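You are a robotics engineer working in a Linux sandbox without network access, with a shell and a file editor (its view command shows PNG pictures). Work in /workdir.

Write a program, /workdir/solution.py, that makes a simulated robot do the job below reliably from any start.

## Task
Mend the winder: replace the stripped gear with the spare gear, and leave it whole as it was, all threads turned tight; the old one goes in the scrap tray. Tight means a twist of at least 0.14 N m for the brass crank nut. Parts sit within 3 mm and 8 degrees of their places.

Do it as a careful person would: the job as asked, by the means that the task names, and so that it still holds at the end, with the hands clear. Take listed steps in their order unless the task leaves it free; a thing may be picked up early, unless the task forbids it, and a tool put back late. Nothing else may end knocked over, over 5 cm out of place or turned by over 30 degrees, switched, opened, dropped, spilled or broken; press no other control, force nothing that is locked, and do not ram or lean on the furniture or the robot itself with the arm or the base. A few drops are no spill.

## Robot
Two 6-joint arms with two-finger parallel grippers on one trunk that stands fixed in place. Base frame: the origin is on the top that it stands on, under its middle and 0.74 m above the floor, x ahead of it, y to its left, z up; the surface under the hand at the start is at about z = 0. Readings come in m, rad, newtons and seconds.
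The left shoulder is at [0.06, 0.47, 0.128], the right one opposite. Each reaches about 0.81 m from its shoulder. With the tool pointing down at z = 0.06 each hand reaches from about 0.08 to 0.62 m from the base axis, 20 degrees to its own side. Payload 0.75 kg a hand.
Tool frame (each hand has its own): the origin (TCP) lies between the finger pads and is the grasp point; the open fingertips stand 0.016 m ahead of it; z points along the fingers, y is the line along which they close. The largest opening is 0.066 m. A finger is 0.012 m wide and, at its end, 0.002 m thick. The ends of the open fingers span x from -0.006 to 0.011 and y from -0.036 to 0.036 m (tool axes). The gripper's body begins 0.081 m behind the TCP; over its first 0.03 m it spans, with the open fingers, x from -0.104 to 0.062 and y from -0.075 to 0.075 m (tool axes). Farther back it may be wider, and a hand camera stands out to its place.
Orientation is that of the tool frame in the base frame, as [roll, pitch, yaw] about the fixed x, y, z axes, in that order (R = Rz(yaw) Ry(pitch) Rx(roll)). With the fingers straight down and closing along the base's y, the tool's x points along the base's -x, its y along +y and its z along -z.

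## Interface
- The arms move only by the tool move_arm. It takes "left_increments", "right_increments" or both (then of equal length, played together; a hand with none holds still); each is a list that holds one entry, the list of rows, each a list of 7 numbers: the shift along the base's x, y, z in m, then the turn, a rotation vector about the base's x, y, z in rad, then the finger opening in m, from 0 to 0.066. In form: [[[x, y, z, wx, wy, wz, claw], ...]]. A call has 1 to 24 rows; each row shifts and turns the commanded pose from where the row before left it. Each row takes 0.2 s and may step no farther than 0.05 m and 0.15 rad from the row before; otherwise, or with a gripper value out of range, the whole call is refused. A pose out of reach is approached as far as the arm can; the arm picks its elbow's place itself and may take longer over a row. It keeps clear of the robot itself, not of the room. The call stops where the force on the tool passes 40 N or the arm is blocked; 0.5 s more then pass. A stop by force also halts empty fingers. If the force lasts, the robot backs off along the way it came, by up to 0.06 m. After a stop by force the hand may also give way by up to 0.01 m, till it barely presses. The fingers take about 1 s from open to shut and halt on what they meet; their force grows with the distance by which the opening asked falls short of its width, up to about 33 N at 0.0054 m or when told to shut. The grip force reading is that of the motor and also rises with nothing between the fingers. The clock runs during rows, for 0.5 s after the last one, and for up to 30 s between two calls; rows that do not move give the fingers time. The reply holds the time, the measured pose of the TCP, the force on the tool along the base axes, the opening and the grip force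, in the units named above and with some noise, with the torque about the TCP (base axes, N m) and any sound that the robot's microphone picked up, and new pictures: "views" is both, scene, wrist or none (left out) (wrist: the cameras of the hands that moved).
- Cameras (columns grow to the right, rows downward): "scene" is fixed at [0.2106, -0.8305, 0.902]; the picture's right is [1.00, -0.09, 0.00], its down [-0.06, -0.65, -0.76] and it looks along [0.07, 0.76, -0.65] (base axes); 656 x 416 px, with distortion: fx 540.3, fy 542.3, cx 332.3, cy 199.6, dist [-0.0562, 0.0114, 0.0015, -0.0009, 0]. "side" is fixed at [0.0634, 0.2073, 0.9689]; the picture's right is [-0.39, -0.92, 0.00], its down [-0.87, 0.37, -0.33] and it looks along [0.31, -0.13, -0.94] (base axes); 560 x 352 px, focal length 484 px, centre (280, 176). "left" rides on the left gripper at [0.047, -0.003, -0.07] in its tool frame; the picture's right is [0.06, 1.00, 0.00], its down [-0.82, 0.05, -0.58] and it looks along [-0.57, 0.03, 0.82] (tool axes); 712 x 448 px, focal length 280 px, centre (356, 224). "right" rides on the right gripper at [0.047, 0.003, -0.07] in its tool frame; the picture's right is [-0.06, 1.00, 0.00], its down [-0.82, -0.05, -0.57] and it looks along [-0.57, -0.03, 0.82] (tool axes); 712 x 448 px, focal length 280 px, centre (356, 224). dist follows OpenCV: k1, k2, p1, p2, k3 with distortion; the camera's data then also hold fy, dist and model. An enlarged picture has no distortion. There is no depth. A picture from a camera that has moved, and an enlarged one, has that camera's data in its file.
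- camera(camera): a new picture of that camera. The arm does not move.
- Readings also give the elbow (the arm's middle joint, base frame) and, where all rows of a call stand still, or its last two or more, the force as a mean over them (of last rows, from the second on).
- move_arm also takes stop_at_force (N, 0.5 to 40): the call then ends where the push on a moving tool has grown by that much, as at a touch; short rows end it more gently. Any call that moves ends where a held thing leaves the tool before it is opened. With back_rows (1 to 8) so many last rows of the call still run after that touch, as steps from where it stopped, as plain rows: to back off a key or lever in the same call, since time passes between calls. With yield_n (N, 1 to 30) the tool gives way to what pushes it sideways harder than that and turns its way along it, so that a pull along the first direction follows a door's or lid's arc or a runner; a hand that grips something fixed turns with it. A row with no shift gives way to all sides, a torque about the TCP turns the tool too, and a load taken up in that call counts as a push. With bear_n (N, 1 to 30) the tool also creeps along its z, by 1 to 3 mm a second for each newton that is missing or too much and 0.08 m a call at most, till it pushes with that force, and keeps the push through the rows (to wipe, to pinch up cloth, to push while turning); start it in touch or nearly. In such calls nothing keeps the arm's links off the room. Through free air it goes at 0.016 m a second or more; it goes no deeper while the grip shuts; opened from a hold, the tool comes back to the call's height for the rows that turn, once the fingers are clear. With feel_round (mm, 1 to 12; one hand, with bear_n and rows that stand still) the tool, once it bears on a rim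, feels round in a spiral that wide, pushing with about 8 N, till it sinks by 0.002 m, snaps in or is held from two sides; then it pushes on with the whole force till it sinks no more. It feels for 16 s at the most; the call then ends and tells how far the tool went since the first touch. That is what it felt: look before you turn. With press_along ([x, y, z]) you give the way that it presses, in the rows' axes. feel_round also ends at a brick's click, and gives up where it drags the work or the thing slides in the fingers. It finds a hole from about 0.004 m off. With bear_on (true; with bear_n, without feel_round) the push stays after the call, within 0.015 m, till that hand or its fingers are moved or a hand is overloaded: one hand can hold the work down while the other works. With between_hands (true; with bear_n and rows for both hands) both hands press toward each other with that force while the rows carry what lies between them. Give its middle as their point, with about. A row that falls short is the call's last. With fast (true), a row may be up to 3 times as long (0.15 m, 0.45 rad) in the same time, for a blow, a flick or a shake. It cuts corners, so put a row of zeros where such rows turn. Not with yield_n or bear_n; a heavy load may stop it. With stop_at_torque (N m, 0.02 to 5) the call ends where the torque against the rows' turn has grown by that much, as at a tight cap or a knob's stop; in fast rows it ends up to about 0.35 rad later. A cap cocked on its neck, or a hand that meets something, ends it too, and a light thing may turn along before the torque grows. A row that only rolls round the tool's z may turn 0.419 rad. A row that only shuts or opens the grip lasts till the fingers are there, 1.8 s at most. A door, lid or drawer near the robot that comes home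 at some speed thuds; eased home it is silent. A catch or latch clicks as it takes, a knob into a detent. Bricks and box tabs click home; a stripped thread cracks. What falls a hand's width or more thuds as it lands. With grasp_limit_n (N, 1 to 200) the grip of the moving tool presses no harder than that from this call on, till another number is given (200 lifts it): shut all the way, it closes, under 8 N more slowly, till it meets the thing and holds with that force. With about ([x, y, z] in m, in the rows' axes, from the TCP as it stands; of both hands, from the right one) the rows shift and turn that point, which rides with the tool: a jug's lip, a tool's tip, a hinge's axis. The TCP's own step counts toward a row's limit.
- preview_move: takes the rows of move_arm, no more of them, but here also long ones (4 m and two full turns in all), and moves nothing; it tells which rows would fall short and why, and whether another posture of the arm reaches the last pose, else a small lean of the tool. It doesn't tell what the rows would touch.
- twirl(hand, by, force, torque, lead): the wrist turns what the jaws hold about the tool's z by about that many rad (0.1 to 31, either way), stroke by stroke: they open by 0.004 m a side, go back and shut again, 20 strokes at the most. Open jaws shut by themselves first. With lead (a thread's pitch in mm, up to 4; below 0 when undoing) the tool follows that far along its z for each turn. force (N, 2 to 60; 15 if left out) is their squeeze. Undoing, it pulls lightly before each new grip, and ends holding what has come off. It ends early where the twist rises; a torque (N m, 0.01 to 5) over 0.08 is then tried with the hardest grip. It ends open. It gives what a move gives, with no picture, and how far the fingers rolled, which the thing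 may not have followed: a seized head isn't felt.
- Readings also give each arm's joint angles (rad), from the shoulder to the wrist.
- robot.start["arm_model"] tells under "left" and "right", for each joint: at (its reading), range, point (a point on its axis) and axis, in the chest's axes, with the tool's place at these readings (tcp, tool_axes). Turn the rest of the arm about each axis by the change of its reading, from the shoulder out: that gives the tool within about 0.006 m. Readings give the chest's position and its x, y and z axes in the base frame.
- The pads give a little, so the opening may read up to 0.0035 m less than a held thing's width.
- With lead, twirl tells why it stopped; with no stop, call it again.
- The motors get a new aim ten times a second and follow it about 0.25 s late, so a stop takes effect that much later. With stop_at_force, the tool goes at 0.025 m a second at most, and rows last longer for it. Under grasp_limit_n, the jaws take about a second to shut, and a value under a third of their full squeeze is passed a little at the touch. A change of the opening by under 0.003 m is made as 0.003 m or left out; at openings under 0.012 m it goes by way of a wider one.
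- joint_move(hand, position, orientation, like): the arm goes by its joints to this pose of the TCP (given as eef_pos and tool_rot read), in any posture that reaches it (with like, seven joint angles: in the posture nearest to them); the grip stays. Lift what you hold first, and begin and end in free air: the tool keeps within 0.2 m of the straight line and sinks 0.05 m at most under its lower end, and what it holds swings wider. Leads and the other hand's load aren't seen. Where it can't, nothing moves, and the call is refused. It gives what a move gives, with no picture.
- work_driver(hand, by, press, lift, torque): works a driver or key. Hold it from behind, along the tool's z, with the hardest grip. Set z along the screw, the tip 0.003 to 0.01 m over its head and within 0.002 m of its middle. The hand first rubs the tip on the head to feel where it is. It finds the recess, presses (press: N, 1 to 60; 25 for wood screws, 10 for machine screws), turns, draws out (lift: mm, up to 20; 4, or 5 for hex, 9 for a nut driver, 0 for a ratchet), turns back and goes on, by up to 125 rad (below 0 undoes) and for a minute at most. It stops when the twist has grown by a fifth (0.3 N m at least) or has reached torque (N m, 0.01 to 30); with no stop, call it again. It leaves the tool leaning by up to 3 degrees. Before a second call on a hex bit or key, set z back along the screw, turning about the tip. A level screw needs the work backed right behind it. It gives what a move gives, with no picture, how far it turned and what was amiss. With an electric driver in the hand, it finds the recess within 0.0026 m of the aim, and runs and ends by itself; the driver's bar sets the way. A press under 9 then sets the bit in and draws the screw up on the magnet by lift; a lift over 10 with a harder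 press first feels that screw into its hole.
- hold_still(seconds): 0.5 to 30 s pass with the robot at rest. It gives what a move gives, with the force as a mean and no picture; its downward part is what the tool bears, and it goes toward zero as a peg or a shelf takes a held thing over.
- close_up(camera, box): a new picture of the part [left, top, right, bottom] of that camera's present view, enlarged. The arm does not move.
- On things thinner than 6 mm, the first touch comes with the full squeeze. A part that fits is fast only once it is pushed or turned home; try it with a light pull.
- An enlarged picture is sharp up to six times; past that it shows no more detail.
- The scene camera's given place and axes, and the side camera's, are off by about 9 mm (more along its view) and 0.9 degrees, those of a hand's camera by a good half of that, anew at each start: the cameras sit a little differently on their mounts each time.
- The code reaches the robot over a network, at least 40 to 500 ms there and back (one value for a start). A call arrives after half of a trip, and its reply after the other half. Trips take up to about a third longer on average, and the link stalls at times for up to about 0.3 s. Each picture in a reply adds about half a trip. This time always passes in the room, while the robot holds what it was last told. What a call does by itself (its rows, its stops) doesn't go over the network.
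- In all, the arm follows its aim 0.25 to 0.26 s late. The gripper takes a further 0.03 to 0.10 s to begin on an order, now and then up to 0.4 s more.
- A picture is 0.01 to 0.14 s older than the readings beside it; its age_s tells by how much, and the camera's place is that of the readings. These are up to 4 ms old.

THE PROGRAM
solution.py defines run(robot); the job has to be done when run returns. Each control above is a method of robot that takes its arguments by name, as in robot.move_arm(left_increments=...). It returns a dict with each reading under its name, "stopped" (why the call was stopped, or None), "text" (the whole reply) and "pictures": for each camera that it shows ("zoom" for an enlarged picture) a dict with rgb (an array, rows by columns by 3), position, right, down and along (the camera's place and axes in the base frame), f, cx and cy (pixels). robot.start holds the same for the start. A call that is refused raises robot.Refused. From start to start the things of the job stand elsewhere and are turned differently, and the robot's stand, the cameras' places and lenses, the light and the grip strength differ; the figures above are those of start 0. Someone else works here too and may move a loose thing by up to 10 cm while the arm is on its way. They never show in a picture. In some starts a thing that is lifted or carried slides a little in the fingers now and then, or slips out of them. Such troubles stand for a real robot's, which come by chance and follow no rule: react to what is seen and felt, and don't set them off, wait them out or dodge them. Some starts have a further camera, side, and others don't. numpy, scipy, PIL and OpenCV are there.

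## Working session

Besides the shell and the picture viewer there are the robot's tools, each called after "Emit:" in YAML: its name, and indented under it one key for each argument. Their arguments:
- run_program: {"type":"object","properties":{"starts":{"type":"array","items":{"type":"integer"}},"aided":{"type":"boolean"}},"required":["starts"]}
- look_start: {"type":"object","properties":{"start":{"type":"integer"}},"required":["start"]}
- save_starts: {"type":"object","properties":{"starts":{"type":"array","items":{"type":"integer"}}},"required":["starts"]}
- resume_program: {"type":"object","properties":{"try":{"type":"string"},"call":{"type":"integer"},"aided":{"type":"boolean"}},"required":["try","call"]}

Start 0 reads:
time_s: 0.0
left_eef_pos: [0.4154, 0.3439, 0.2521]
left_tool_rot: [3.136, -0.009, -3.141]
left_wrist_force: [-0.2, -0.3, 0.0]
left_moment: [0.01, -0.04, 0.0]
left_grip_width: 0.0661
left_grasp_force: 0.0
left_joint angles: [0.342, 0.072, 0.0, 1.403, -0.002, 1.677, 0.34]
left_elbow: [0.136, 0.4431, 0.423]
right_eef_pos: [0.2877, -0.043, 0.2865]
right_tool_rot: [-3.129, -0.005, -3.141]
right_wrist_force: [1.6, 2.6, 2.7]
right_moment: [-0.07, 0.06, 0.04]
right_grip_width: 0.0661
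right_grasp_force: 0.1
right_joint angles: [1.082, 0.665, 0.0, 0.347, 0.0, 2.143, 1.08]
right_elbow: [0.169, -0.265, 0.3271]
chest position: [-0.0, -0.0001, 0.128]
chest axes: [[1.0, 0.0, 0.0], [0.0, 1.0, 0.0], [0.0, 0.0, 1.0]]
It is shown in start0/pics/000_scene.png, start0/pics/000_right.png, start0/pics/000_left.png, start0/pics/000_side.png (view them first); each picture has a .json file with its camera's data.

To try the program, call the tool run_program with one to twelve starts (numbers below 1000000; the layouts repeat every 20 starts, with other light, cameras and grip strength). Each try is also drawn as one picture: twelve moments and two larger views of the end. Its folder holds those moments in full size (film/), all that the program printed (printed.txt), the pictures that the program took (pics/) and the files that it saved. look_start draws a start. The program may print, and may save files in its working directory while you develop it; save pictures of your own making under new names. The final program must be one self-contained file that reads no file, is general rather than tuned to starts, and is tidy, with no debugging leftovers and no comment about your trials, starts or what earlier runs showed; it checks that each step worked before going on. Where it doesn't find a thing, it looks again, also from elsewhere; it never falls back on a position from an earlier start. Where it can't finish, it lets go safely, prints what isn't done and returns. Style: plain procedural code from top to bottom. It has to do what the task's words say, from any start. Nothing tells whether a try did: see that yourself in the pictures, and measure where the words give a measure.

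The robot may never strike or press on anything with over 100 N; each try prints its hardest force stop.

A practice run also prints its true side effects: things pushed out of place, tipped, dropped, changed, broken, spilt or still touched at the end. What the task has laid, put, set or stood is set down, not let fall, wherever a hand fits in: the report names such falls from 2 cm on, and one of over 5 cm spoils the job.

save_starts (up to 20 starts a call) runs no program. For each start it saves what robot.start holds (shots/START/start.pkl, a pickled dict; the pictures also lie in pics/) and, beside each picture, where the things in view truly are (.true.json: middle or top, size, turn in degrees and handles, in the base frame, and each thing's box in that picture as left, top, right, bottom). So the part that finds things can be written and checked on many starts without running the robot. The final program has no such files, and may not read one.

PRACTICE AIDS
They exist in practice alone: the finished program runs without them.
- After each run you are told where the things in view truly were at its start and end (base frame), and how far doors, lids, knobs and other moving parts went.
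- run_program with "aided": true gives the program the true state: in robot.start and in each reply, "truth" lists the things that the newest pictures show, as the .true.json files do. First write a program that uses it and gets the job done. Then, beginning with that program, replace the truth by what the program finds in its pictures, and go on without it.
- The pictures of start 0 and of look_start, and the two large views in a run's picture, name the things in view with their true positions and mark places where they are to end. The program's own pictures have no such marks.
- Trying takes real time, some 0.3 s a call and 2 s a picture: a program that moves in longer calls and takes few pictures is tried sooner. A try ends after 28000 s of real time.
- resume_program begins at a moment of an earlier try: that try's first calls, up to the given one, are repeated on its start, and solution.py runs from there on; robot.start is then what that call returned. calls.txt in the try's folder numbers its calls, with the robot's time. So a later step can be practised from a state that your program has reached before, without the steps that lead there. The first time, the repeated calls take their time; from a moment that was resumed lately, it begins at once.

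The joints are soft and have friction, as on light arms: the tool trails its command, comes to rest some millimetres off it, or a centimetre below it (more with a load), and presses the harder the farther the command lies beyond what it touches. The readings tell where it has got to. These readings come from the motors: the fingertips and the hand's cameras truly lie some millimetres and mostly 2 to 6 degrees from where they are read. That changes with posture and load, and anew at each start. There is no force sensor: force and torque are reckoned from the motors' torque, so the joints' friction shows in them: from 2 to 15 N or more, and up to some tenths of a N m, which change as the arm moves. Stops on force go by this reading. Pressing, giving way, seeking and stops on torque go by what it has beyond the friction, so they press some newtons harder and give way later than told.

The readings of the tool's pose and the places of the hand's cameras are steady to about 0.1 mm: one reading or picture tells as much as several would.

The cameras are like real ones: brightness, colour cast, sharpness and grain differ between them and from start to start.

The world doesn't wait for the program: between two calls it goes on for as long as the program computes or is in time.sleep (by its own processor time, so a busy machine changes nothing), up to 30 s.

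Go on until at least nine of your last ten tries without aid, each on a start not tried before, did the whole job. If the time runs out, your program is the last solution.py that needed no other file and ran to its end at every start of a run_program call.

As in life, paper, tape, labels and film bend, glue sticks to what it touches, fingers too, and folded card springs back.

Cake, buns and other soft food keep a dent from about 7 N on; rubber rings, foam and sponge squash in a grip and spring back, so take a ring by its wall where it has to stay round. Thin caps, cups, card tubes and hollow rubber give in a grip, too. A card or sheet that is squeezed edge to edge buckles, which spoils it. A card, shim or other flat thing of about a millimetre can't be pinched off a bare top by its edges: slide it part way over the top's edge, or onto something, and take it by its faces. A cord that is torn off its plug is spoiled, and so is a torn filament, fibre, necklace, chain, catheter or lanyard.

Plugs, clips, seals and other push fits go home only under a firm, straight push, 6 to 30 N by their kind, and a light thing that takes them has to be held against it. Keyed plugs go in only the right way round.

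```bash
cd /workdir; ls -laR . | head -50; cat start0/pics/*.json; nproc; free -g; python3 -V; pip list 2>/dev/null
```

```text
.:
total 16
drwxr-xr-x  4 agent agent 4096 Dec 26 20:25 .
drwxr-xr-x 22 root  root  4096 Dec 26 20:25 ..
drwxr-xr-x  2 agent agent 4096 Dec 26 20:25 pics
drwxr-xr-x  3 agent agent 4096 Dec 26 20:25 start0

./pics:
total 8
drwxr-xr-x 2 agent agent 4096 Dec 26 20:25 .
drwxr-xr-x 4 agent agent 4096 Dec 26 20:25 ..

./start0:
total 12
drwxr-xr-x 3 agent agent 4096 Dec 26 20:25 .
drwxr-xr-x 4 agent agent 4096 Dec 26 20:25 ..
drwxr-xr-x 2 agent agent 4096 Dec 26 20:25 pics

./start0/pics:
total 1660
drwxr-xr-x 2 agent agent   4096 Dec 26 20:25 .
drwxr-xr-x 3 agent agent   4096 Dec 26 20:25 ..
-rw-r--r-- 1 agent agent    197 Jan  1  1970 000_left.json
-rw-r--r-- 1 agent agent 460861 Jan  1  1970 000_left.png
-rw-r--r-- 1 agent agent    200 Jan  1  1970 000_right.json
-rw-r--r-- 1 agent agent 417537 Jan  1  1970 000_right.png
-rw-r--r-- 1 agent agent    275 Jan  1  1970 000_scene.json
-rw-r--r-- 1 agent agent 452478 Jan  1  1970 000_scene.png
-rw-r--r-- 1 agent agent    199 Jan  1  1970 000_side.json
-rw-r--r-- 1 agent agent 339094 Jan  1  1970 000_side.png
{"position": [0.3688, 0.341, 0.3218], "right": [-0.0612, 0.9981, 0.0045], "down": [0.8213, 0.0477, 0.5684], "along": [0.5671, 0.0384, -0.8227], "f": 280.3, "cx": 356.0, "cy": 224.0, "age_s": 0.096}{"position": [0.2403, -0.0387, 0.3568], "right": [0.0584, 0.9982, -0.0129], "down": [0.8199, -0.0406, 0.571], "along": [0.5695, -0.0439, -0.8208], "f": 280.3, "cx": 356.0, "cy": 224.0, "age_s": 0.098}{"position": [0.2106, -0.8305, 0.902], "right": [0.9957, -0.0924, 0.0], "down": [-0.0601, -0.6472, -0.7599], "along": [0.0702, 0.7567, -0.65], "f": 540.3, "cx": 332.3, "cy": 199.6, "fy": 542.3, "dist": [-0.0562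, 0.0114, 0.0015, -0.0009, 0], "model": "radial", "age_s": 0.078}{"position": [0.0634, 0.2073, 0.9689], "right": [-0.3892, -0.9211, 0.0], "down": [-0.8683, 0.3669, -0.3337], "along": [0.3074, -0.1299, -0.9427], "f": 483.6, "cx": 280.0, "cy": 176.0, "age_s": 0.069}2
               total        used        free      shared  buff/cache   available
Mem:               3           0           3           0           0           3
Swap:              0           0           0
Python 3.13.15
```

View /workdir/start0/pics/000_scene.png

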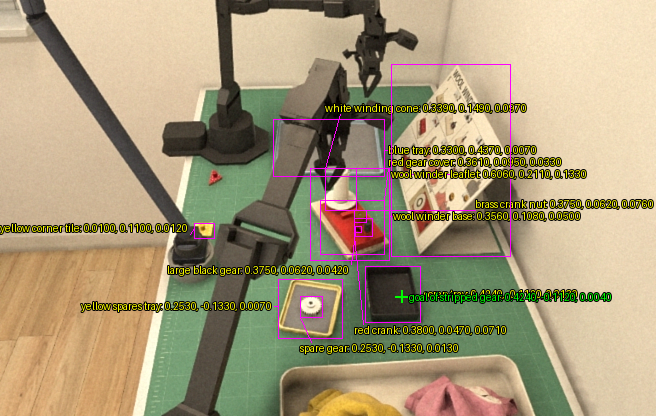

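View /workdir/start0/pics/000_right.png

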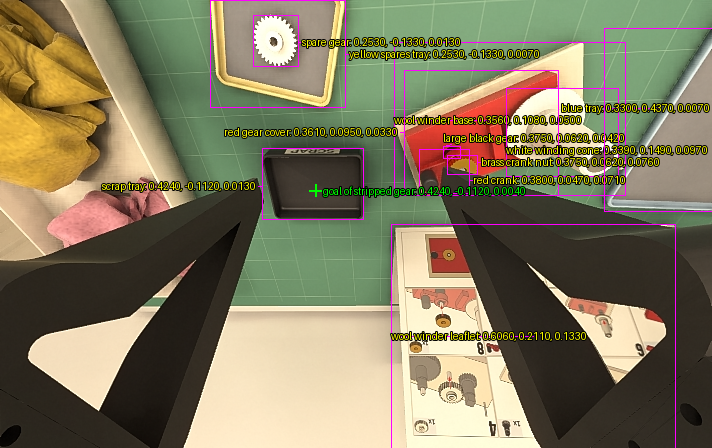

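View /workdir/start0/pics/000_left.png

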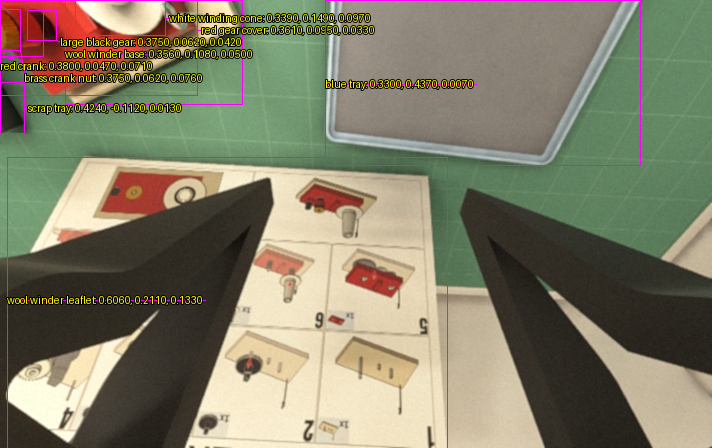

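View /workdir/start0/pics/000_side.png

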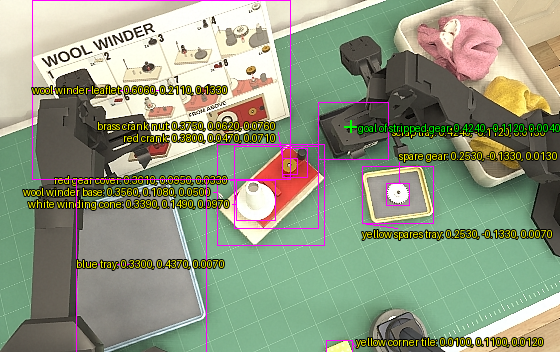

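Emit:
save_starts:
  starts: [0,1,2,3,4,5,6,7,8,9,10,11,12,13,14,15,16,17,18,19]

```text
shots/0: start.pkl, pics/000_scene.true.json, pics/000_right.true.json, pics/000_left.true.json, pics/000_side.true.json
shots/1: start.pkl, pics/000_scene.true.json, pics/000_right.true.json, pics/000_left.true.json, pics/000_side.true.json
shots/2: start.pkl, pics/000_scene.true.json, pics/000_right.true.json, pics/000_left.true.json, pics/000_side.true.json
shots/3: start.pkl, pics/000_scene.true.json, pics/000_right.true.json, pics/000_left.true.json, pics/000_side.true.json
shots/4: start.pkl, pics/000_scene.true.json, pics/000_right.true.json, pics/000_left.true.json, pics/000_side.true.json
shots/5: start.pkl, pics/000_scene.true.json, pics/000_right.true.json, pics/000_left.true.json, pics/000_side.true.json
shots/6: start.pkl, pics/000_scene.true.json, pics/000_right.true.json, pics/000_left.true.json, pics/000_side.true.json
shots/7: start.pkl, pics/000_scene.true.json, pics/000_right.true.json, pics/000_left.true.json, pics/000_side.true.json
shots/8: start.pkl, pics/000_scene.true.json, pics/000_right.true.json, pics/000_left.true.json, pics/000_side.true.json
shots/9: start.pkl, pics/000_scene.true.json, pics/000_right.true.json, pics/000_left.true.json, pics/000_side.true.json
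shots/10: start.pkl, pics/000_scene.true.json, pics/000_right.true.json, pics/000_left.true.json, pics/000_side.true.json
shots/11: start.pkl, pics/000_scene.true.json, pics/000_right.true.json, pics/000_left.true.json, pics/000_side.true.json
shots/12: start.pkl, pics/000_scene.true.json, pics/000_right.true.json, pics/000_left.true.json, pics/000_side.true.json
shots/13: start.pkl, pics/000_scene.true.json, pics/000_right.true.json, pics/000_left.true.json, pics/000_side.true.json
shots/14: start.pkl, pics/000_scene.true.json, pics/000_right.true.json, pics/000_left.true.json, pics/000_side.true.json
shots/15: start.pkl, pics/000_scene.true.json, pics/000_right.true.json, pics/000_left.true.json, pics/000_side.true.json
shots/16: start.pkl, pics/000_scene.true.json, pics/000_right.true.json, pics/000_left.true.json, pics/000_side.true.json
shots/17: start.pkl, pics/000_scene.true.json, pics/000_right.true.json, pics/000_left.true.json, pics/000_side.true.json
shots/18: start.pkl, pics/000_scene.true.json, pics/000_right.true.json, pics/000_left.true.json, pics/000_side.true.json
shots/19: start.pkl, pics/000_scene.true.json, pics/000_right.true.json, pics/000_left.true.json, pics/000_side.true.json
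```

```bash
cd /workdir; ls -R shots | head -40; python3 -c "
import numpy, scipy, cv2, PIL
print(numpy.__version__, scipy.__version__, cv2.__version__, PIL.__version__)
import matplotlib"; which gcc g++ cc
```

```text
shots:
0
1
10
11
12
13
14
15
16
17
18
19
2
3
4
5
6
7
8
9

shots/0:
pics
start.pkl

shots/0/pics:
000_left.json
000_left.png
000_left.true.json
000_right.json
000_right.png
000_right.true.json
000_scene.json
000_scene.png
000_scene.true.json
000_side.json
000_side.png
000_side.true.json

2.3.5 1.16.1 4.12.0 12.3.0Traceback (most recent call last):
  File "<string>", line 4, in <module>
    import matplotlib
ModuleNotFoundError: No module named 'matplotlib'
which: no gcc in (/usr/local/sbin:/usr/local/bin:/usr/sbin:/usr/bin:/sbin:/bin)
which: no g++ in (/usr/local/sbin:/usr/local/bin:/usr/sbin:/usr/bin:/sbin:/bin)
which: no cc in (/usr/local/sbin:/usr/local/bin:/usr/sbin:/usr/bin:/sbin:/bin)
```

```bash
cd /workdir; cat shots/0/pics/000_scene.true.json; echo; cat shots/0/pics/000_side.true.json; python3 -c "
import pickle
d=pickle.load(open('shots/0/start.pkl','rb'))
for k,v in d.items():
    if k=='pictures':
        for c,p in v.items(): print(c,{a:(b if a!='rgb' else b.shape) for a,b in p.items()})
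    else: print(k,v)
"
```

```text
{"time_s": 0.0, "things": [{"name": "wool winder base", "centre": [0.356, 0.108, 0.05], "size": [0.204, 0.11, 0.1], "yaw": -68.0, "tilt": 0, "foot_top_z": [0.0, 0.1], "box": [310, 168, 389, 260]}, {"name": "large black gear", "centre": [0.375, 0.062, 0.042], "size": [0.071, 0.071, 0.052], "yaw": -68.0, "tilt": 0, "foot_top_z": [0.016, 0.068], "box": [355, 226, 361, 232]}, {"name": "spare gear", "centre": [0.253, -0.133, 0.013], "size": [0.042, 0.042, 0.016], "yaw": -105.0, "tilt": 0, "foot_top_z": [0.005, 0.021], "box": [300, 296, 322, 317]}, {"name": "red gear cover", "centre": [0.361, 0.095, 0.033], "size": [0.16, 0.086, 0.034], "yaw": -68.0, "tilt": 0, "foot_top_z": [0.016, 0.05], "box": [320, 200, 384, 254]}, {"name": "white winding cone", "centre": [0.339, 0.149, 0.097], "size": [0.075, 0.075, 0.09], "yaw": -68.0, "tilt": 0, "foot_top_z": [0.052, 0.142], "box": [325, 168, 356, 210]}, {"name": "red crank", "centre": [0.38, 0.047, 0.071], "size": [0.058, 0.027, 0.038], "yaw": -68.0, "tilt": 2, "foot_top_z": [0.051, 0.091], "box": [354, 218, 372, 236]}, {"name": "brass crank nut", "centre": [0.375, 0.062, 0.076], "size": [0.029, 0.029, 0.014], "yaw": -68.0, "tilt": 0, "foot_top_z": [0.069, 0.083], "box": [354, 210, 366, 222]}, {"name": "winder scrap", "top": [0.424, -0.112, 0.004], "size": [0.124, 0.094], "yaw": -92.0}, {"name": "blue tray", "centre": [0.33, 0.437, 0.007], "size": [0.26, 0.3, 0.013], "yaw": -94.0, "tilt": 0, "foot_top_z": [0.0, 0.013], "box": [273, 119, 384, 176]}, {"name": "wool winder leaflet", "centre": [0.606, 0.211, 0.133], "size": [0.42, 0.193, 0.265], "yaw": -91.0, "tilt": 0, "foot_top_z": [0.0, 0.265], "box": [391, 64, 510, 256]}, {"name": "yellow spares tray", "centre": [0.253, -0.133, 0.007], "size": [0.13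, 0.11, 0.013], "yaw": -105.0, "tilt": 0, "foot_top_z": [0.0, 0.013], "box": [278, 279, 342, 338]}, {"name": "scrap tray", "centre": [0.424, -0.112, 0.013], "size": [0.13, 0.1, 0.026], "yaw": -92.0, "tilt": 0, "foot_top_z": [0.0, 0.026], "box": [365, 266, 420, 322]}, {"name": "yellow corner tile", "centre": [0.01, 0.11, 0.012], "size": [0.044, 0.044, 0.024], "yaw": -91.0, "tilt": 0, "foot_top_z": [0.0, 0.024], "box": [194, 223, 214, 238]}]}
{"time_s": 0.0, "things": [{"name": "wool winder base", "centre": [0.356, 0.108, 0.05], "size": [0.204, 0.11, 0.1], "yaw": -68.0, "tilt": 0, "foot_top_z": [0.0, 0.1], "box": [217, 144, 324, 245]}, {"name": "large black gear", "centre": [0.375, 0.062, 0.042], "size": [0.071, 0.071, 0.052], "yaw": -68.0, "tilt": 0, "foot_top_z": [0.016, 0.068]}, {"name": "spare gear", "centre": [0.253, -0.133, 0.013], "size": [0.042, 0.042, 0.016], "yaw": -105.0, "tilt": 0, "foot_top_z": [0.005, 0.021], "box": [386, 183, 409, 205]}, {"name": "red gear cover", "centre": [0.361, 0.095, 0.033], "size": [0.16, 0.086, 0.034], "yaw": -68.0, "tilt": 0, "foot_top_z": [0.016, 0.05], "box": [234, 146, 318, 228]}, {"name": "white winding cone", "centre": [0.339, 0.149, 0.097], "size": [0.075, 0.075, 0.09], "yaw": -68.0, "tilt": 0, "foot_top_z": [0.052, 0.142], "box": [236, 180, 275, 220]}, {"name": "red crank", "centre": [0.38, 0.047, 0.071], "size": [0.058, 0.027, 0.038], "yaw": -68.0, "tilt": 2, "foot_top_z": [0.051, 0.091], "box": [282, 148, 307, 177]}, {"name": "brass crank nut", "centre": [0.375, 0.062, 0.076], "size": [0.029, 0.029, 0.014], "yaw": -68.0, "tilt": 0, "foot_top_z": [0.069, 0.083], "box": [282, 158, 297, 174]}, {"name": "winder scrap", "top": [0.424, -0.112, 0.004], "size": [0.124, 0.094], "yaw": -92.0}, {"name": "blue tray", "centre": [0.33, 0.437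, 0.007], "size": [0.26, 0.3, 0.013], "yaw": -94.0, "tilt": 0, "foot_top_z": [0.0, 0.013], "box": [76, 179, 206, 352]}, {"name": "wool winder leaflet", "centre": [0.606, 0.211, 0.133], "size": [0.42, 0.193, 0.265], "yaw": -91.0, "tilt": 0, "foot_top_z": [0.0, 0.265], "box": [32, 0, 290, 179]}, {"name": "yellow spares tray", "centre": [0.253, -0.133, 0.007], "size": [0.13, 0.11, 0.013], "yaw": -105.0, "tilt": 0, "foot_top_z": [0.0, 0.013], "box": [362, 166, 433, 223]}, {"name": "scrap tray", "centre": [0.424, -0.112, 0.013], "size": [0.13, 0.1, 0.026], "yaw": -92.0, "tilt": 0, "foot_top_z": [0.0, 0.026], "box": [318, 102, 388, 159]}, {"name": "yellow corner tile", "centre": [0.01, 0.11, 0.012], "size": [0.044, 0.044, 0.024], "yaw": -91.0, "tilt": 0, "foot_top_z": [0.0, 0.024], "box": [326, 340, 352, 352]}]}stopped None
text time_s: 0.0
left_eef_pos: [0.4154, 0.3439, 0.2521]
left_tool_rot: [3.136, -0.009, -3.141]
left_wrist_force: [-0.2, -0.3, 0.0]
left_moment: [0.01, -0.04, 0.0]
left_grip_width: 0.0661
left_grasp_force: 0.0
left_joint angles: [0.342, 0.072, 0.0, 1.403, -0.002, 1.677, 0.34]
left_elbow: [0.136, 0.4431, 0.423]
right_eef_pos: [0.2877, -0.043, 0.2865]
right_tool_rot: [-3.129, -0.005, -3.141]
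right_wrist_force: [1.6, 2.6, 2.7]
right_moment: [-0.07, 0.06, 0.04]
right_grip_width: 0.0661
right_grasp_force: 0.1
right_joint angles: [1.082, 0.665, 0.0, 0.347, 0.0, 2.143, 1.08]
right_elbow: [0.169, -0.265, 0.3271]
chest position: [-0.0, -0.0001, 0.128]
chest axes: [[1.0, 0.0, 0.0], [0.0, 1.0, 0.0], [0.0, 0.0, 1.0]]
time_s 0.0
left_eef_pos [0.4154, 0.3439, 0.2521]
left_tool_rot [3.136, -0.009, -3.141]
left_wrist_force [-0.2, -0.3, 0.0]
left_moment [0.01, -0.04, 0.0]
left_grip_width 0.0661
left_grasp_force 0.0
left_joint angles [0.342, 0.072, 0.0, 1.403, -0.002, 1.677, 0.34]
left_elbow [0.136, 0.4431, 0.423]
right_eef_pos [0.2877, -0.043, 0.2865]
right_tool_rot [-3.129, -0.005, -3.141]
right_wrist_force [1.6, 2.6, 2.7]
right_moment [-0.07, 0.06, 0.04]
right_grip_width 0.0661
right_grasp_force 0.1
right_joint angles [1.082, 0.665, 0.0, 0.347, 0.0, 2.143, 1.08]
right_elbow [0.169, -0.265, 0.3271]
chest position [-0.0, -0.0001, 0.128]
chest axes [[1.0, 0.0, 0.0], [0.0, 1.0, 0.0], [0.0, 0.0, 1.0]]
scene {'position': array([ 0.2106, -0.8305,  0.902 ]), 'right': array([ 0.9957, -0.0924,  0.    ]), 'down': array([-0.0601, -0.6472, -0.7599]), 'along': array([ 0.0702,  0.7567, -0.65  ]), 'f': 540.3, 'cx': 332.3, 'cy': 199.6, 'fy': 542.3, 'dist': array([-0.0562,  0.0114,  0.0015, -0.0009,  0.    ]), 'model': 'radial', 'age_s': 0.078, 'rgb': (416, 656, 3)}
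right {'position': array([ 0.2403, -0.0387,  0.3568]), 'right': array([ 0.0584,  0.9982, -0.0129]), 'down': array([ 0.8199, -0.0406,  0.571 ]), 'along': array([ 0.5695, -0.0439, -0.8208]), 'f': 280.3, 'cx': 356.0, 'cy': 224.0, 'age_s': 0.098, 'rgb': (448, 712, 3)}
left {'position': array([0.3688, 0.341 , 0.3218]), 'right': array([-0.0612,  0.9981,  0.0045]), 'down': array([0.8213, 0.0477, 0.5684]), 'along': array([ 0.5671,  0.0384, -0.8227]), 'f': 280.3, 'cx': 356.0, 'cy': 224.0, 'age_s': 0.096, 'rgb': (448, 712, 3)}
side {'position': array([0.0634, 0.2073, 0.9689]), 'right': array([-0.3892, -0.9211,  0.    ]), 'down': array([-0.8683,  0.3669, -0.3337]), 'along': array([ 0.3074, -0.1299, -0.9427]), 'f': 483.6, 'cx': 280.0, 'cy': 176.0, 'age_s': 0.069, 'rgb': (352, 560, 3)}
arm_model {'left': {'at': [0.34226, 0.07103, 0.0, 1.40394, -0.00175, 1.67726, 0.34104], 'range': [[-3.05433, 3.05433], [-1.81514, 1.22173], [0.0, 0.0], [0.03491, 3.10669], [-3.05433, 3.05433], [-1.8326, 2.19911], [-3.05433, 3.05433]], 'point': [[0.06, 0.47, -0.048], [0.06, 0.47, 0.0], [0.06, 0.47, 0.0], [0.136, 0.4429, 0.2951], [0.3236, 0.3761, 0.3142], [0.4173, 0.3427, 0.3238], [0.4163, 0.3433, 0.219]], 'axis': [[0.0, 0.0, -1.0], [0.3356, 0.942, 0.0], [0.0, 0.0, 0.0], [0.3356, 0.942, 0.0], [-0.9377, 0.334, -0.0957], [0.3354, 0.9421, 0.0018], [0.0094, -0.0053, 0.9999]], 'slides': [False, False, False, False, False, False, False], 'tcp': [0.4155, 0.3438, 0.124], 'tool_axes': [[-1.0, 0.0001, 0.0086], [0.0001, 1.0, 0.0053], [-0.0086, 0.0053, -0.9999]]}, 'right': {'at': [1.08158, 0.66549, 0.0, 0.34645, 0.00035, 2.14274, 1.08088], 'range': [[-3.05433, 3.05433], [-1.81514, 1.22173], [0.0, 0.0], [0.03491, 3.10669], [-3.05433, 3.05433], [-1.8326, 2.19911], [-3.05433, 3.05433]], 'point': [[0.06, -0.47, -0.048],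 [0.06, -0.47, 0.0], [0.06, -0.47, 0.0], [0.1691, -0.2651, 0.1992], [0.2488, -0.1155, 0.3053], [0.2886, -0.0406, 0.3583], [0.288, -0.0418, 0.2535]], 'axis': [[0.0, 0.0, 1.0], [-0.8827, 0.47, 0.0], [0.0, 0.0, 0.0], [-0.8827, 0.47, 0.0], [0.3985, 0.7484, 0.5301], [-0.8827, 0.4699, 0.0002], [-0.0064, -0.0115, -0.9999]], 'slides': [False, False, False, False, False, False, False], 'tcp': [0.2874, -0.0429, 0.1585], 'tool_axes': [[-1.0, 0.0, 0.0056], [-0.0001, 0.9999, -0.0115], [-0.0056, -0.0115, -0.9999]]}}
```

```bash
cd /workdir; mkdir -p tmp; cat > tmp/mont.py <<'E'
import sys, cv2, numpy as np
def mont(files, cols, out, scale=1.0, labels=None):
    ims=[cv2.imread(f) if isinstance(f,str) else f for f in files]
    h=max(i.shape[0] for i in ims if i is not None); w=max(i.shape[1] for i in ims if i is not None)
    rows=(len(ims)+cols-1)//cols
    M=np.zeros((rows*h,cols*w,3),np.uint8)
    for k,i in enumerate(ims):
        if i is None: continue
        i=i.copy()
        if labels: cv2.putText(i,str(labels[k]),(5,22),0,0.7,(255,0,255),2)
        M[k//cols*h:k//cols*h+i.shape[0],k%cols*w:k%cols*w+i.shape[1]]=i
    if scale!=1: M=cv2.resize(M,None,fx=scale,fy=scale,interpolation=cv2.INTER_AREA if scale<1 else cv2.INTER_CUBIC)
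    cv2.imwrite(out,M)
if __name__=='__main__':
    mont(sys.argv[4:],int(sys.argv[1]),sys.argv[3],float(sys.argv[2]),[f.split('/')[-1] for f in sys.argv[4:]])
E
cd tmp; python3 -c "
from mont import *
mont([f'../shots/{i}/pics/000_scene.png' for i in range(9)],3,'m1.png',1,list(range(9)))
mont([f'../shots/{i}/pics/000_scene.png' for i in range(9,20)],3,'m2.png',1,list(range(9,20)))
"
```

```text
(no output)
```

View /workdir/tmp/m1.png

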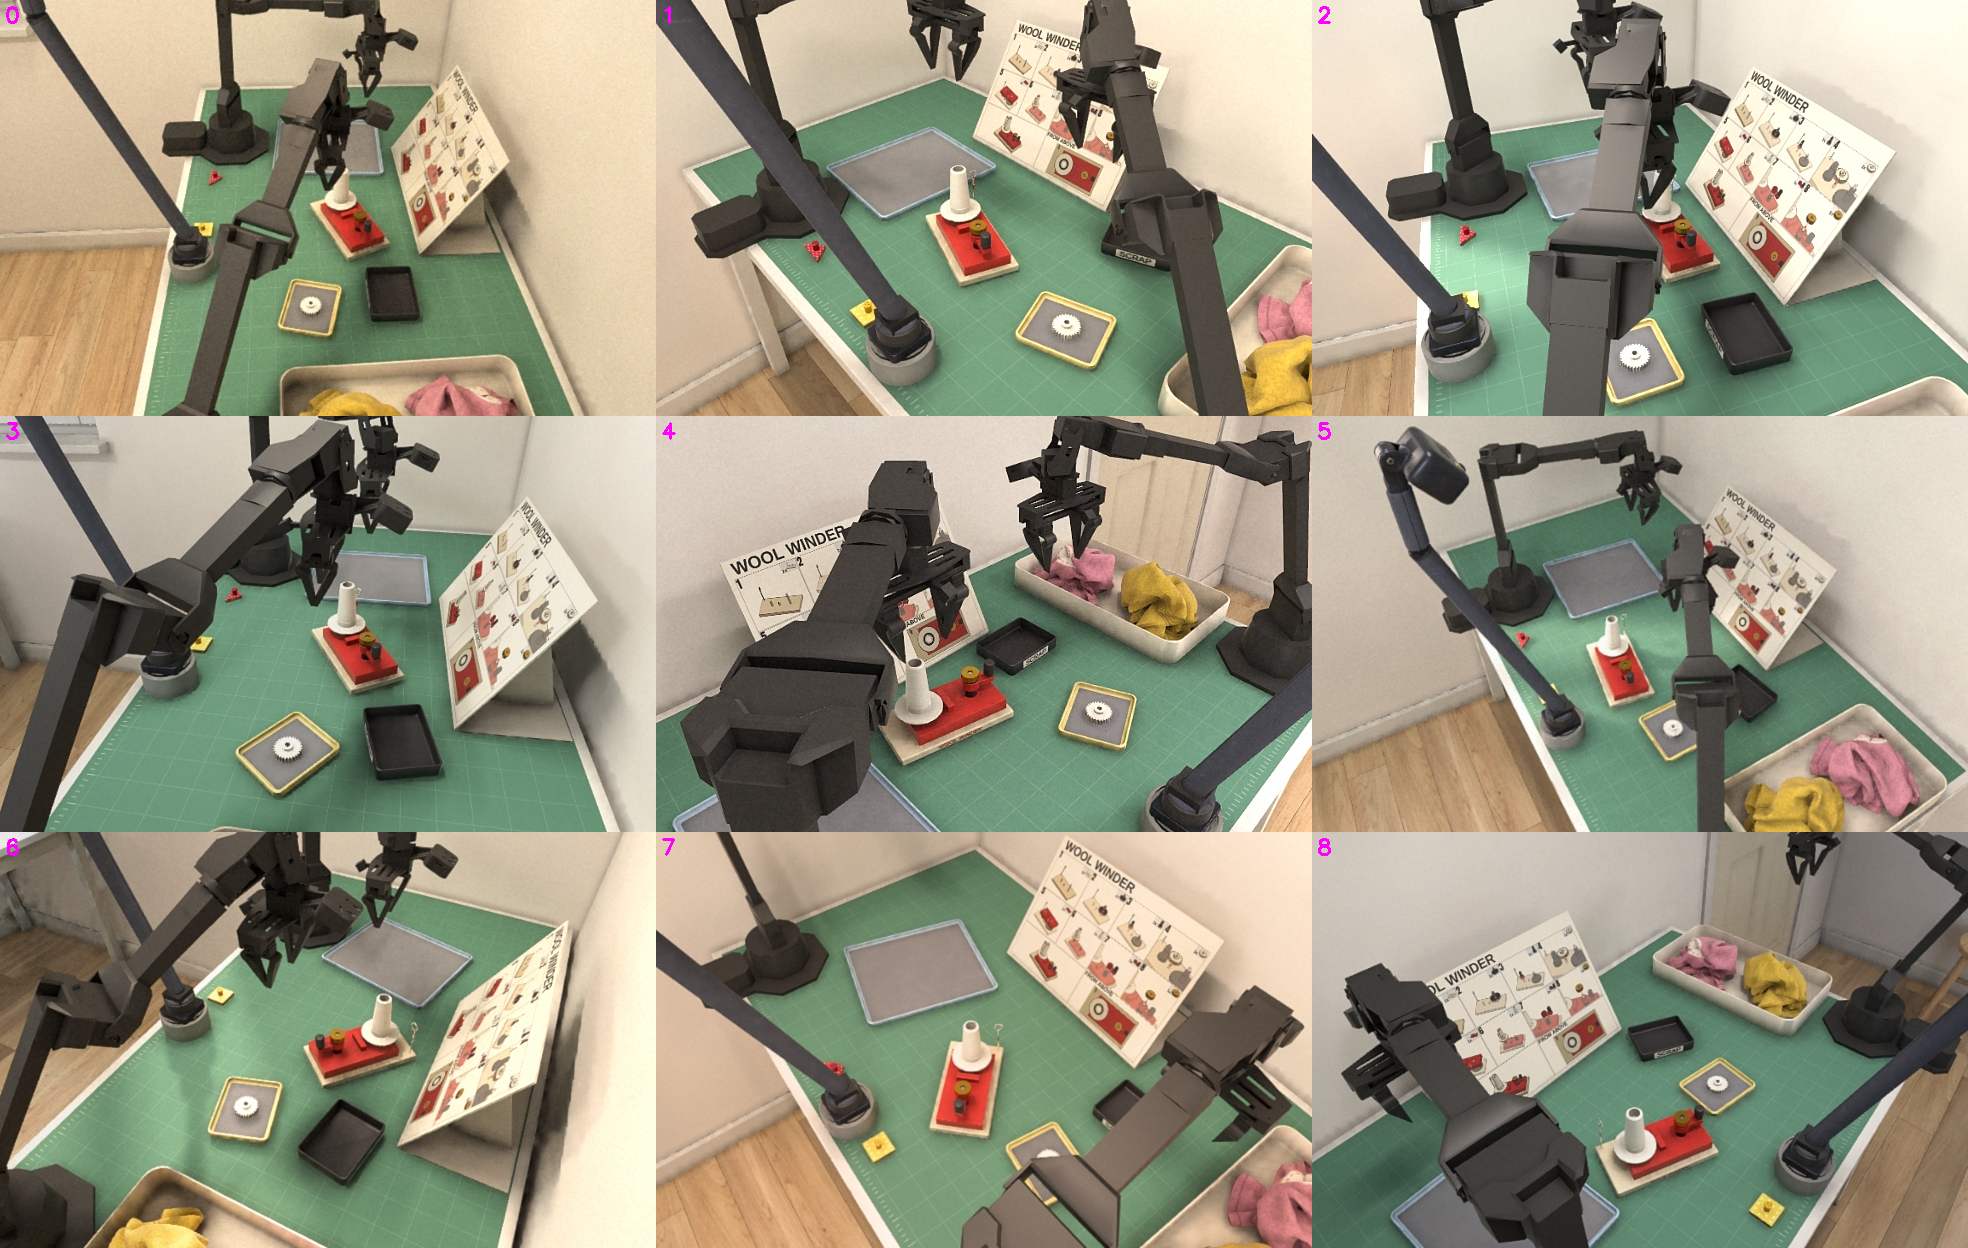

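```bash
cd /workdir; python3 -c "
import json,glob,pickle
allt={}
for i in range(20):
    T={}
    for f in glob.glob(f'shots/{i}/pics/*.true.json'):
        for t in json.load(open(f))['things']:
            T[t['name']]=t
    allt[i]=T
names=sorted({n for T in allt.values() for n in T})
for n in names:
    print(n)
    s=''
    for i in range(20):
        t=allt[i].get(n)
        if t: s+=f\"  {i}:{t.get('centre',t.get('top'))} {t.get('yaw')}\"
    print(s)
    print('   sizes',{tuple(allt[i][n]['size']) for i in range(20) if n in allt[i]})
for i in range(20):
    d=pickle.load(open(f'shots/{i}/start.pkl','rb'))
    print(i,d['left_eef_pos'],d['right_eef_pos'],d['pictures']['scene']['position'],d['pictures']['side']['position'] if 'side' in d['pictures'] else None, d['arm_model']['left']['point'][1], d['chest position'],d['pictures']['right']['f'],d['pictures']['left']['f'],d['pictures']['right']['rgb'].shape)
"
```

```text
blue tray
  0:[0.33, 0.437, 0.007] -94.0  1:[0.319, 0.419, 0.007] -93.0  2:[0.336, 0.434, 0.007] -86.0  3:[0.337, 0.455, 0.007] -89.0  4:[0.336, 0.365, 0.007] -90.0  5:[0.322, 0.426, 0.007] -94.0  6:[0.326, 0.433, 0.007] -104.0  7:[0.309, 0.256, 0.007] -105.0  8:[0.344, 0.404, 0.007] -89.0  9:[0.312, 0.408, 0.007] -97.0  10:[0.312, 0.256, 0.007] -110.0  11:[0.317, 0.423, 0.007] -98.0  12:[0.329, 0.442, 0.007] -81.0  13:[0.339, 0.419, 0.007] -85.0  14:[0.314, 0.448, 0.007] -95.0  15:[0.312, 0.252, 0.007] -75.0  16:[0.315, 0.446, 0.007] -96.0  17:[0.315, 0.405, 0.007] -105.0  18:[0.346, 0.457, 0.007] -91.0  19:[0.309, 0.251, 0.007] -90.0
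   sizes {(0.26, 0.3, 0.013)}
brass crank nut
  0:[0.375, 0.062, 0.076] -68.0  1:[0.225, 0.083, 0.076] -111.0  2:[0.401, 0.094, 0.076] -87.0  3:[0.357, 0.08, 0.076] -59.0  4:[0.371, 0.042, 0.076] -102.0  5:[0.183, 0.042, 0.076] -100.0  6:[0.337, 0.05, 0.076] -131.0  7:[0.178, -0.117, 0.076] -135.0  8:[0.208, 0.093, 0.076] -114.0  9:[0.383, 0.08, 0.076] -78.0  10:[0.206, -0.103, 0.076] -126.0  11:[0.341, 0.033, 0.076] -93.0  12:[0.315, 0.054, 0.076] -96.0  13:[0.233, 0.051, 0.076] -78.0  14:[0.24, 0.083, 0.076] -90.0  15:[0.274, -0.133, 0.076] -137.0  16:[0.361, 0.089, 0.076] -126.0  17:[0.232, 0.036, 0.076] -77.0  18:[0.31, 0.043, 0.076] -84.0  19:[0.42, -0.161, 0.076] -68.0
   sizes {(0.029, 0.029, 0.014)}
cream sewing basket
  1:[0.402, -0.422, 0.028] -90.0  4:[0.402, -0.422, 0.028] -90.0  7:[0.402, -0.622, 0.028] -90.0  8:[0.402, -0.422, 0.028] -90.0  9:[0.402, -0.422, 0.028] -90.0  10:[0.402, -0.622, 0.028] -90.0  11:[0.402, -0.422, 0.028] -90.0  14:[0.402, -0.422, 0.028] -90.0  16:[0.402, -0.422, 0.028] -90.0  18:[0.402, -0.422, 0.028] -90.0  19:[0.402, -0.622, 0.028] -90.0
   sizes {(0.244, 0.424, 0.055)}
large black gear
  0:[0.375, 0.062, 0.042] -68.0  1:[0.225, 0.083, 0.042] -111.0  2:[0.401, 0.094, 0.042] -87.0  3:[0.357, 0.08, 0.042] -59.0  4:[0.371, 0.042, 0.042] -102.0  5:[0.183, 0.042, 0.042] -100.0  6:[0.336, 0.05, 0.042] -131.0  7:[0.178, -0.117, 0.042] -135.0  8:[0.208, 0.093, 0.042] -114.0  9:[0.383, 0.08, 0.042] -78.0  10:[0.206, -0.103, 0.042] -126.0  11:[0.341, 0.033, 0.042] -93.0  12:[0.315, 0.054, 0.042] -96.0  13:[0.233, 0.051, 0.042] -78.0  14:[0.24, 0.083, 0.042] -90.0  15:[0.274, -0.133, 0.042] -137.0  16:[0.361, 0.089, 0.042] -126.0  17:[0.232, 0.036, 0.042] -77.0  18:[0.31, 0.043, 0.042] -84.0  19:[0.42, -0.161, 0.042] -68.0
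   sizes {(0.071, 0.071, 0.052)}
pink t-shirt
  7:[0.503, -0.625, 0.037] None  8:[0.503, -0.425, 0.037] None  14:[0.503, -0.425, 0.037] None  16:[0.503, -0.425, 0.037] None  19:[0.503, -0.625, 0.037] NoneTraceback (most recent call last):
  File "<string>", line 18, in <module>
    print('   sizes',{tuple(allt[i][n]['size']) for i in range(20) if n in allt[i]})
                            ~~~~~~~~~~^^^^^^^^
KeyError: 'size'
```

```bash
cd /workdir; cat > solution.py <<'E'
import numpy as np
def run(robot):
    s=robot.start
    print(s['text'])
    r=robot.close_up(camera='side',box=[30,0,290,170])
    r=robot.close_up(camera='side',box=[30,0,170,100])
    r=robot.close_up(camera='side',box=[150,0,290,100])
    r=robot.close_up(camera='side',box=[200,130,340,250])
    print(r['text']); print({k:v for k,v in r['pictures']['zoom'].items() if k!='rgb'}, r['pictures']['zoom']['rgb'].shape)
    print(dir(robot))
E
```

```text
(no output)
```

Emit:
look_start:
  start: 7

```text
time_s: 0.0
left_eef_pos: [0.3966, 0.4701, 0.2884]
left_tool_rot: [3.138, -0.009, -3.14]
left_wrist_force: [-1.4, -0.2, -1.2]
left_moment: [-0.02, -0.06, -0.01]
left_grip_width: 0.0659
left_grasp_force: 0.1
left_joint angles: [0.002, -0.051, 0.0, 1.429, -0.003, 1.773, 0.002]
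left_elbow: [0.1039, 0.4701, 0.4311]
right_eef_pos: [0.3287, -0.4492, 0.2924]
right_tool_rot: [-3.14, -0.005, -3.138]
right_wrist_force: [-0.2, 0.2, 0.1]
right_moment: [-0.01, 0.0, -0.01]
right_grip_width: 0.0659
right_grasp_force: 0.1
right_joint angles: [0.077, -0.272, 0.0, 1.646, 0.0, 1.775, 0.073]
right_elbow: [0.0371, -0.4721, 0.4329]
chest position: [0.0001, 0.0001, 0.1279]
chest axes: [[1.0, 0.0004, 0.0], [-0.0004, 1.0, 0.0], [0.0, 0.0, 1.0]]
pictures: runs/002_start7/pics/000_scene.png, runs/002_start7/pics/000_right.png, runs/002_start7/pics/000_left.png, runs/002_start7/pics/000_side.png
```

```bash
cd /workdir; python3 -c "
import json,glob,pickle
allt={}
for i in range(20):
    T={}
    for f in glob.glob(f'shots/{i}/pics/*.true.json'):
        for t in json.load(open(f))['things']:
            T[t['name']]=t
    allt[i]=T
names=sorted({n for T in allt.values() for n in T})
for n in names[4:]:
    if 't-shirt' in n: continue
    print(n)
    s=''
    for i in range(20):
        t=allt[i].get(n)
        if t: s+=f\" {i}:{t.get('centre',t.get('top'))[:2]} {t.get('yaw')}\"
    if n not in ('red gear cover','winder scrap','white winding cone','red crank'): print(s)
    print('   sizes',{tuple(allt[i][n].get('size',())) for i in range(20) if n in allt[i]})
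for i in range(20):
    d=pickle.load(open(f'shots/{i}/start.pkl','rb'))
    print(i,d['left_eef_pos'],d['right_eef_pos'],d['pictures']['scene']['position'],d['pictures']['side']['position'] if 'side' in d['pictures'] else None, d['arm_model']['left']['point'][1], d['pictures']['right']['f'],d['pictures']['left']['f'],d['pictures']['right']['rgb'].shape)
"
```

```text
red crank
   sizes {(0.058, 0.027, 0.038)}
red gear cover
   sizes {(0.16, 0.086, 0.034)}
red point tile
 1:[0.01, 0.31] 131.0 2:[0.01, 0.31] 131.0 3:[0.01, 0.31] 131.0 4:[0.01, 0.31] 131.0 5:[0.01, 0.31] 131.0 6:[0.01, 0.31] 131.0 9:[0.01, 0.31] 131.0 10:[0.01, 0.11] 131.0 11:[0.01, 0.31] 131.0 13:[0.01, 0.31] 131.0 16:[0.01, 0.31] 131.0 17:[0.01, 0.31] 131.0 18:[0.01, 0.31] 131.0 19:[0.01, 0.11] 131.0
   sizes {(0.044, 0.044, 0.024)}
scrap tray
 0:[0.424, -0.112] -92.0 1:[0.468, -0.096] -69.0 2:[0.419, -0.113] -94.0 3:[0.425, -0.094] -76.0 4:[0.43, -0.132] -89.0 5:[0.412, -0.123] -81.0 6:[0.425, -0.115] -99.0 7:[0.423, -0.324] -85.0 9:[0.423, -0.117] -87.0 10:[0.438, -0.337] -80.0 11:[0.429, -0.127] -87.0 12:[0.405, -0.121] -83.0 13:[0.426, -0.132] -78.0 15:[0.443, -0.296] -92.0 16:[0.417, -0.147] -101.0 17:[0.406, -0.129] -95.0 18:[0.41, -0.106] -84.0 19:[0.414, -0.349] -94.0
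   sizes {(0.13, 0.1, 0.026)}
spare gear
 0:[0.253, -0.133] -105.0 1:[0.214, -0.132] -72.0 2:[0.244, -0.1] -88.0 3:[0.254, -0.135] -128.0 4:[0.209, -0.1] -65.0 5:[0.213, -0.122] -90.0 6:[0.239, -0.129] -72.0 7:[0.237, -0.295] -98.0 8:[0.235, -0.072] -100.0 9:[0.231, -0.1] -128.0 10:[0.245, -0.266] -81.0 11:[0.241, -0.125] -107.0 12:[0.262, -0.132] -98.0 13:[0.212, -0.111] -64.0 14:[0.208, -0.076] -61.0 15:[0.219, -0.315] -92.0 16:[0.252, -0.135] -99.0 17:[0.211, -0.119] -99.0 18:[0.266, -0.119] -104.0 19:[0.222, -0.282] -102.0
   sizes {(0.042, 0.042, 0.016)}
spindle pinion
 17:[0.211, 0.127] -77.0
   sizes {(0.03, 0.03, 0.05)}
white winding cone
   sizes {(0.075, 0.075, 0.09)}
winder scrap
   sizes {(0.124, 0.094)}
wool winder base
 0:[0.356, 0.108] -68.0 1:[0.243, 0.13] -111.0 2:[0.398, 0.144] -87.0 3:[0.332, 0.123] -59.0 4:[0.381, 0.091] -102.0 5:[0.192, 0.092] -100.0 6:[0.37, 0.087] -131.0 7:[0.214, -0.082] -135.0 8:[0.229, 0.139] -114.0 9:[0.372, 0.129] -78.0 10:[0.235, -0.062] -126.0 11:[0.343, 0.083] -93.0 12:[0.321, 0.104] -96.0 13:[0.223, 0.1] -78.0 14:[0.24, 0.133] -90.0 15:[0.31, -0.099] -137.0 16:[0.391, 0.129] -126.0 17:[0.221, 0.084] -77.0 18:[0.305, 0.093] -84.0 19:[0.401, -0.114] -68.0
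   sizes {(0.204, 0.11, 0.1)}
wool winder leaflet
 0:[0.606, 0.211] -91.0 1:[0.607, 0.222] -92.0 2:[0.61, 0.13] -90.0 3:[0.608, 0.159] -89.0 4:[0.601, 0.078] -89.0 5:[0.606, 0.118] -90.0 6:[0.61, 0.13] -90.0 8:[0.61, 0.13] -90.0 9:[0.595, 0.141] -88.0 10:[0.61, -0.07] -90.0 11:[0.609, 0.147] -88.0 12:[0.61, 0.126] -90.0 13:[0.61, 0.13] -90.0 14:[0.607, 0.155] -90.0 16:[0.61, 0.13] -90.0 17:[0.61, 0.13] -90.0 18:[0.6, 0.084] -92.0 19:[0.61, -0.07] -90.0
   sizes {(0.42, 0.193, 0.265)}
yellow corner tile
 0:[0.01, 0.11] -91.0 1:[0.01, 0.11] -91.0 2:[0.01, 0.11] -91.0 3:[0.01, 0.11] -91.0 4:[0.01, 0.11] -91.0 5:[0.01, 0.11] -91.0 6:[0.01, 0.11] -91.0 9:[0.01, 0.11] -91.0 10:[0.01, -0.09] -91.0 11:[0.01, 0.11] -91.0 12:[0.01, 0.11] -91.0 13:[0.01, 0.11] -91.0 17:[0.01, 0.11] -91.0 18:[0.01, 0.11] -91.0
   sizes {(0.044, 0.044, 0.024)}
yellow spares tray
 0:[0.253, -0.133] -105.0 1:[0.214, -0.132] -72.0 2:[0.244, -0.1] -88.0 3:[0.254, -0.135] -128.0 4:[0.209, -0.1] -65.0 5:[0.213, -0.122] -90.0 6:[0.239, -0.129] -72.0 7:[0.237, -0.295] -98.0 9:[0.231, -0.1] -128.0 10:[0.245, -0.266] -81.0 11:[0.241, -0.125] -107.0 12:[0.262, -0.132] -98.0 13:[0.212, -0.111] -64.0 15:[0.219, -0.315] -92.0 16:[0.252, -0.135] -99.0 17:[0.211, -0.119] -99.0 18:[0.266, -0.119] -104.0 19:[0.222, -0.282] -102.0
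   sizes {(0.13, 0.11, 0.013)}
0 [0.4154, 0.3439, 0.2521] [0.2877, -0.043, 0.2865] [ 0.2106 -0.8305  0.902 ] [0.0634 0.2073 0.9689] [0.06, 0.47, 0.0] 280.3 280.3 (448, 712, 3)
1 [0.2803, 0.2173, 0.3177] [0.3506, -0.0504, 0.2513] [-0.2404 -0.4677  0.649 ] [-0.7867 -1.0541  0.6808] [0.06, 0.47, 0.0] 280.3 280.3 (448, 712, 3)
2 [0.2843, 0.2124, 0.3062] [0.2897, -0.0175, 0.25] [ 0.1028 -0.568   0.5997] [-0.194   0.566   0.4308] [0.06, 0.47, 0.0] 280.3 280.3 (448, 712, 3)
3 [0.3473, 0.2343, 0.2515] [0.2888, -0.0276, 0.2495] [ 0.3971 -0.6253  0.5881] [-0.212   0.6609  0.4242] [0.06, 0.47, 0.0] 280.3 280.3 (448, 712, 3)
4 [0.3103, 0.1709, 0.2514] [0.3332, -0.1201, 0.2503] [-0.1057  0.4745  0.6384] [-0.1877 -0.5225  0.4357] [0.06, 0.47, 0.0] 280.3 280.3 (448, 712, 3)
5 [0.3897, 0.344, 0.2521] [0.2888, -0.0282, 0.2498] [-0.1915 -0.6845  1.0365] [ 0.5207 -1.054   0.4772] [0.06, 0.47, 0.0] 280.3 280.3 (448, 712, 3)
6 [0.3493, 0.231, 0.2512] [0.2867, -0.0463, 0.2904] [ 0.5879 -0.4975  0.6977] [-0.4324 -0.7119  0.6598] [0.06, 0.47, 0.0] 280.3 280.3 (448, 712, 3)
7 [0.3966, 0.4701, 0.2884] [0.3287, -0.4492, 0.2924] [-0.1    -0.5655  0.8969] [ 0.2269 -0.9324  0.3528] [0.06, 0.47, 0.0] 280.3 280.3 (448, 712, 3)
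8 [0.4322, 0.4187, 0.2515] [0.3003, -0.47, 0.3262] [-0.1182  0.5911  0.8003] [-0.0121 -0.9013  0.3882] [0.06, 0.47, 0.0] 280.3 280.3 (448, 712, 3)
9 [0.3051, 0.181, 0.2811] [0.3466, -0.073, 0.249] [0.0371 0.6036 0.6882] [ 0.4907 -0.6559  0.4848] [0.06, 0.47, 0.0] 280.3 280.3 (448, 712, 3)
10 [0.2883, 0.0312, 0.2493] [0.3215, -0.2677, 0.252] [0.0685 0.4705 0.739 ] [-0.3754  0.4126  0.3527] [0.06, 0.47, 0.0] 280.3 280.3 (448, 712, 3)
11 [0.2942, 0.1979, 0.2817] [0.3355, -0.1132, 0.2502] [0.001  0.4676 0.8054] [-0.0134 -0.0961  1.2911] [0.06, 0.47, 0.0] 280.3 280.3 (448, 712, 3)
12 [0.3066, 0.1775, 0.2522] [0.2887, -0.0318, 0.2504] [-0.4015 -0.7891  1.3069] [-0.1539  0.6485  0.4687] [0.06, 0.47, 0.0] 280.3 280.3 (448, 712, 3)
13 [0.3134, 0.2783, 0.2982] [0.2834, -0.0628, 0.2895] [-0.2184 -0.4813  1.1626] [-0.1278 -0.6917  0.3783] [0.06, 0.47, 0.0] 280.3 280.3 (448, 712, 3)
14 [0.2865, 0.3051, 0.3422] [0.3007, -0.4707, 0.3267] [-0.2075 -0.6018  0.8167] [-0.3004  0.5716  0.563 ] [0.06, 0.47, 0.0] 280.3 280.3 (448, 712, 3)
15 [0.3004, 0.4698, 0.3257] [0.2994, -0.293, 0.35] [-0.2776 -0.4502  0.8025] [-0.1135 -1.1382  0.5621] [0.06, 0.47, 0.0] 280.3 280.3 (448, 712, 3)
16 [0.3414, 0.2422, 0.2515] [0.3445, -0.0844, 0.2494] [-0.8028 -1.3934  1.1675] [ 0.2725 -0.7468  0.3727] [0.06, 0.47, 0.0] 280.3 280.3 (448, 712, 3)
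17 [0.2838, 0.2129, 0.3203] [0.2875, -0.0449, 0.2704] [-0.2799 -0.4826  0.5931] [-0.283   0.6783  0.3402] [0.06, 0.47, 0.0] 280.3 280.3 (448, 712, 3)
18 [0.306, 0.1788, 0.2913] [0.3498, -0.0558, 0.2496] [-0.6833 -0.822   1.0339] [-0.2952 -0.4745  0.3655] [0.06, 0.47, 0.0] 280.3 280.3 (448, 712, 3)
19 [0.2876, 0.0399, 0.2499] [0.3608, -0.3923, 0.3119] [ 0.146  -0.7836  0.6562] [-0.2107  0.3516  0.4503] [0.06, 0.47, 0.0] 280.3 280.3 (448, 712, 3)
```

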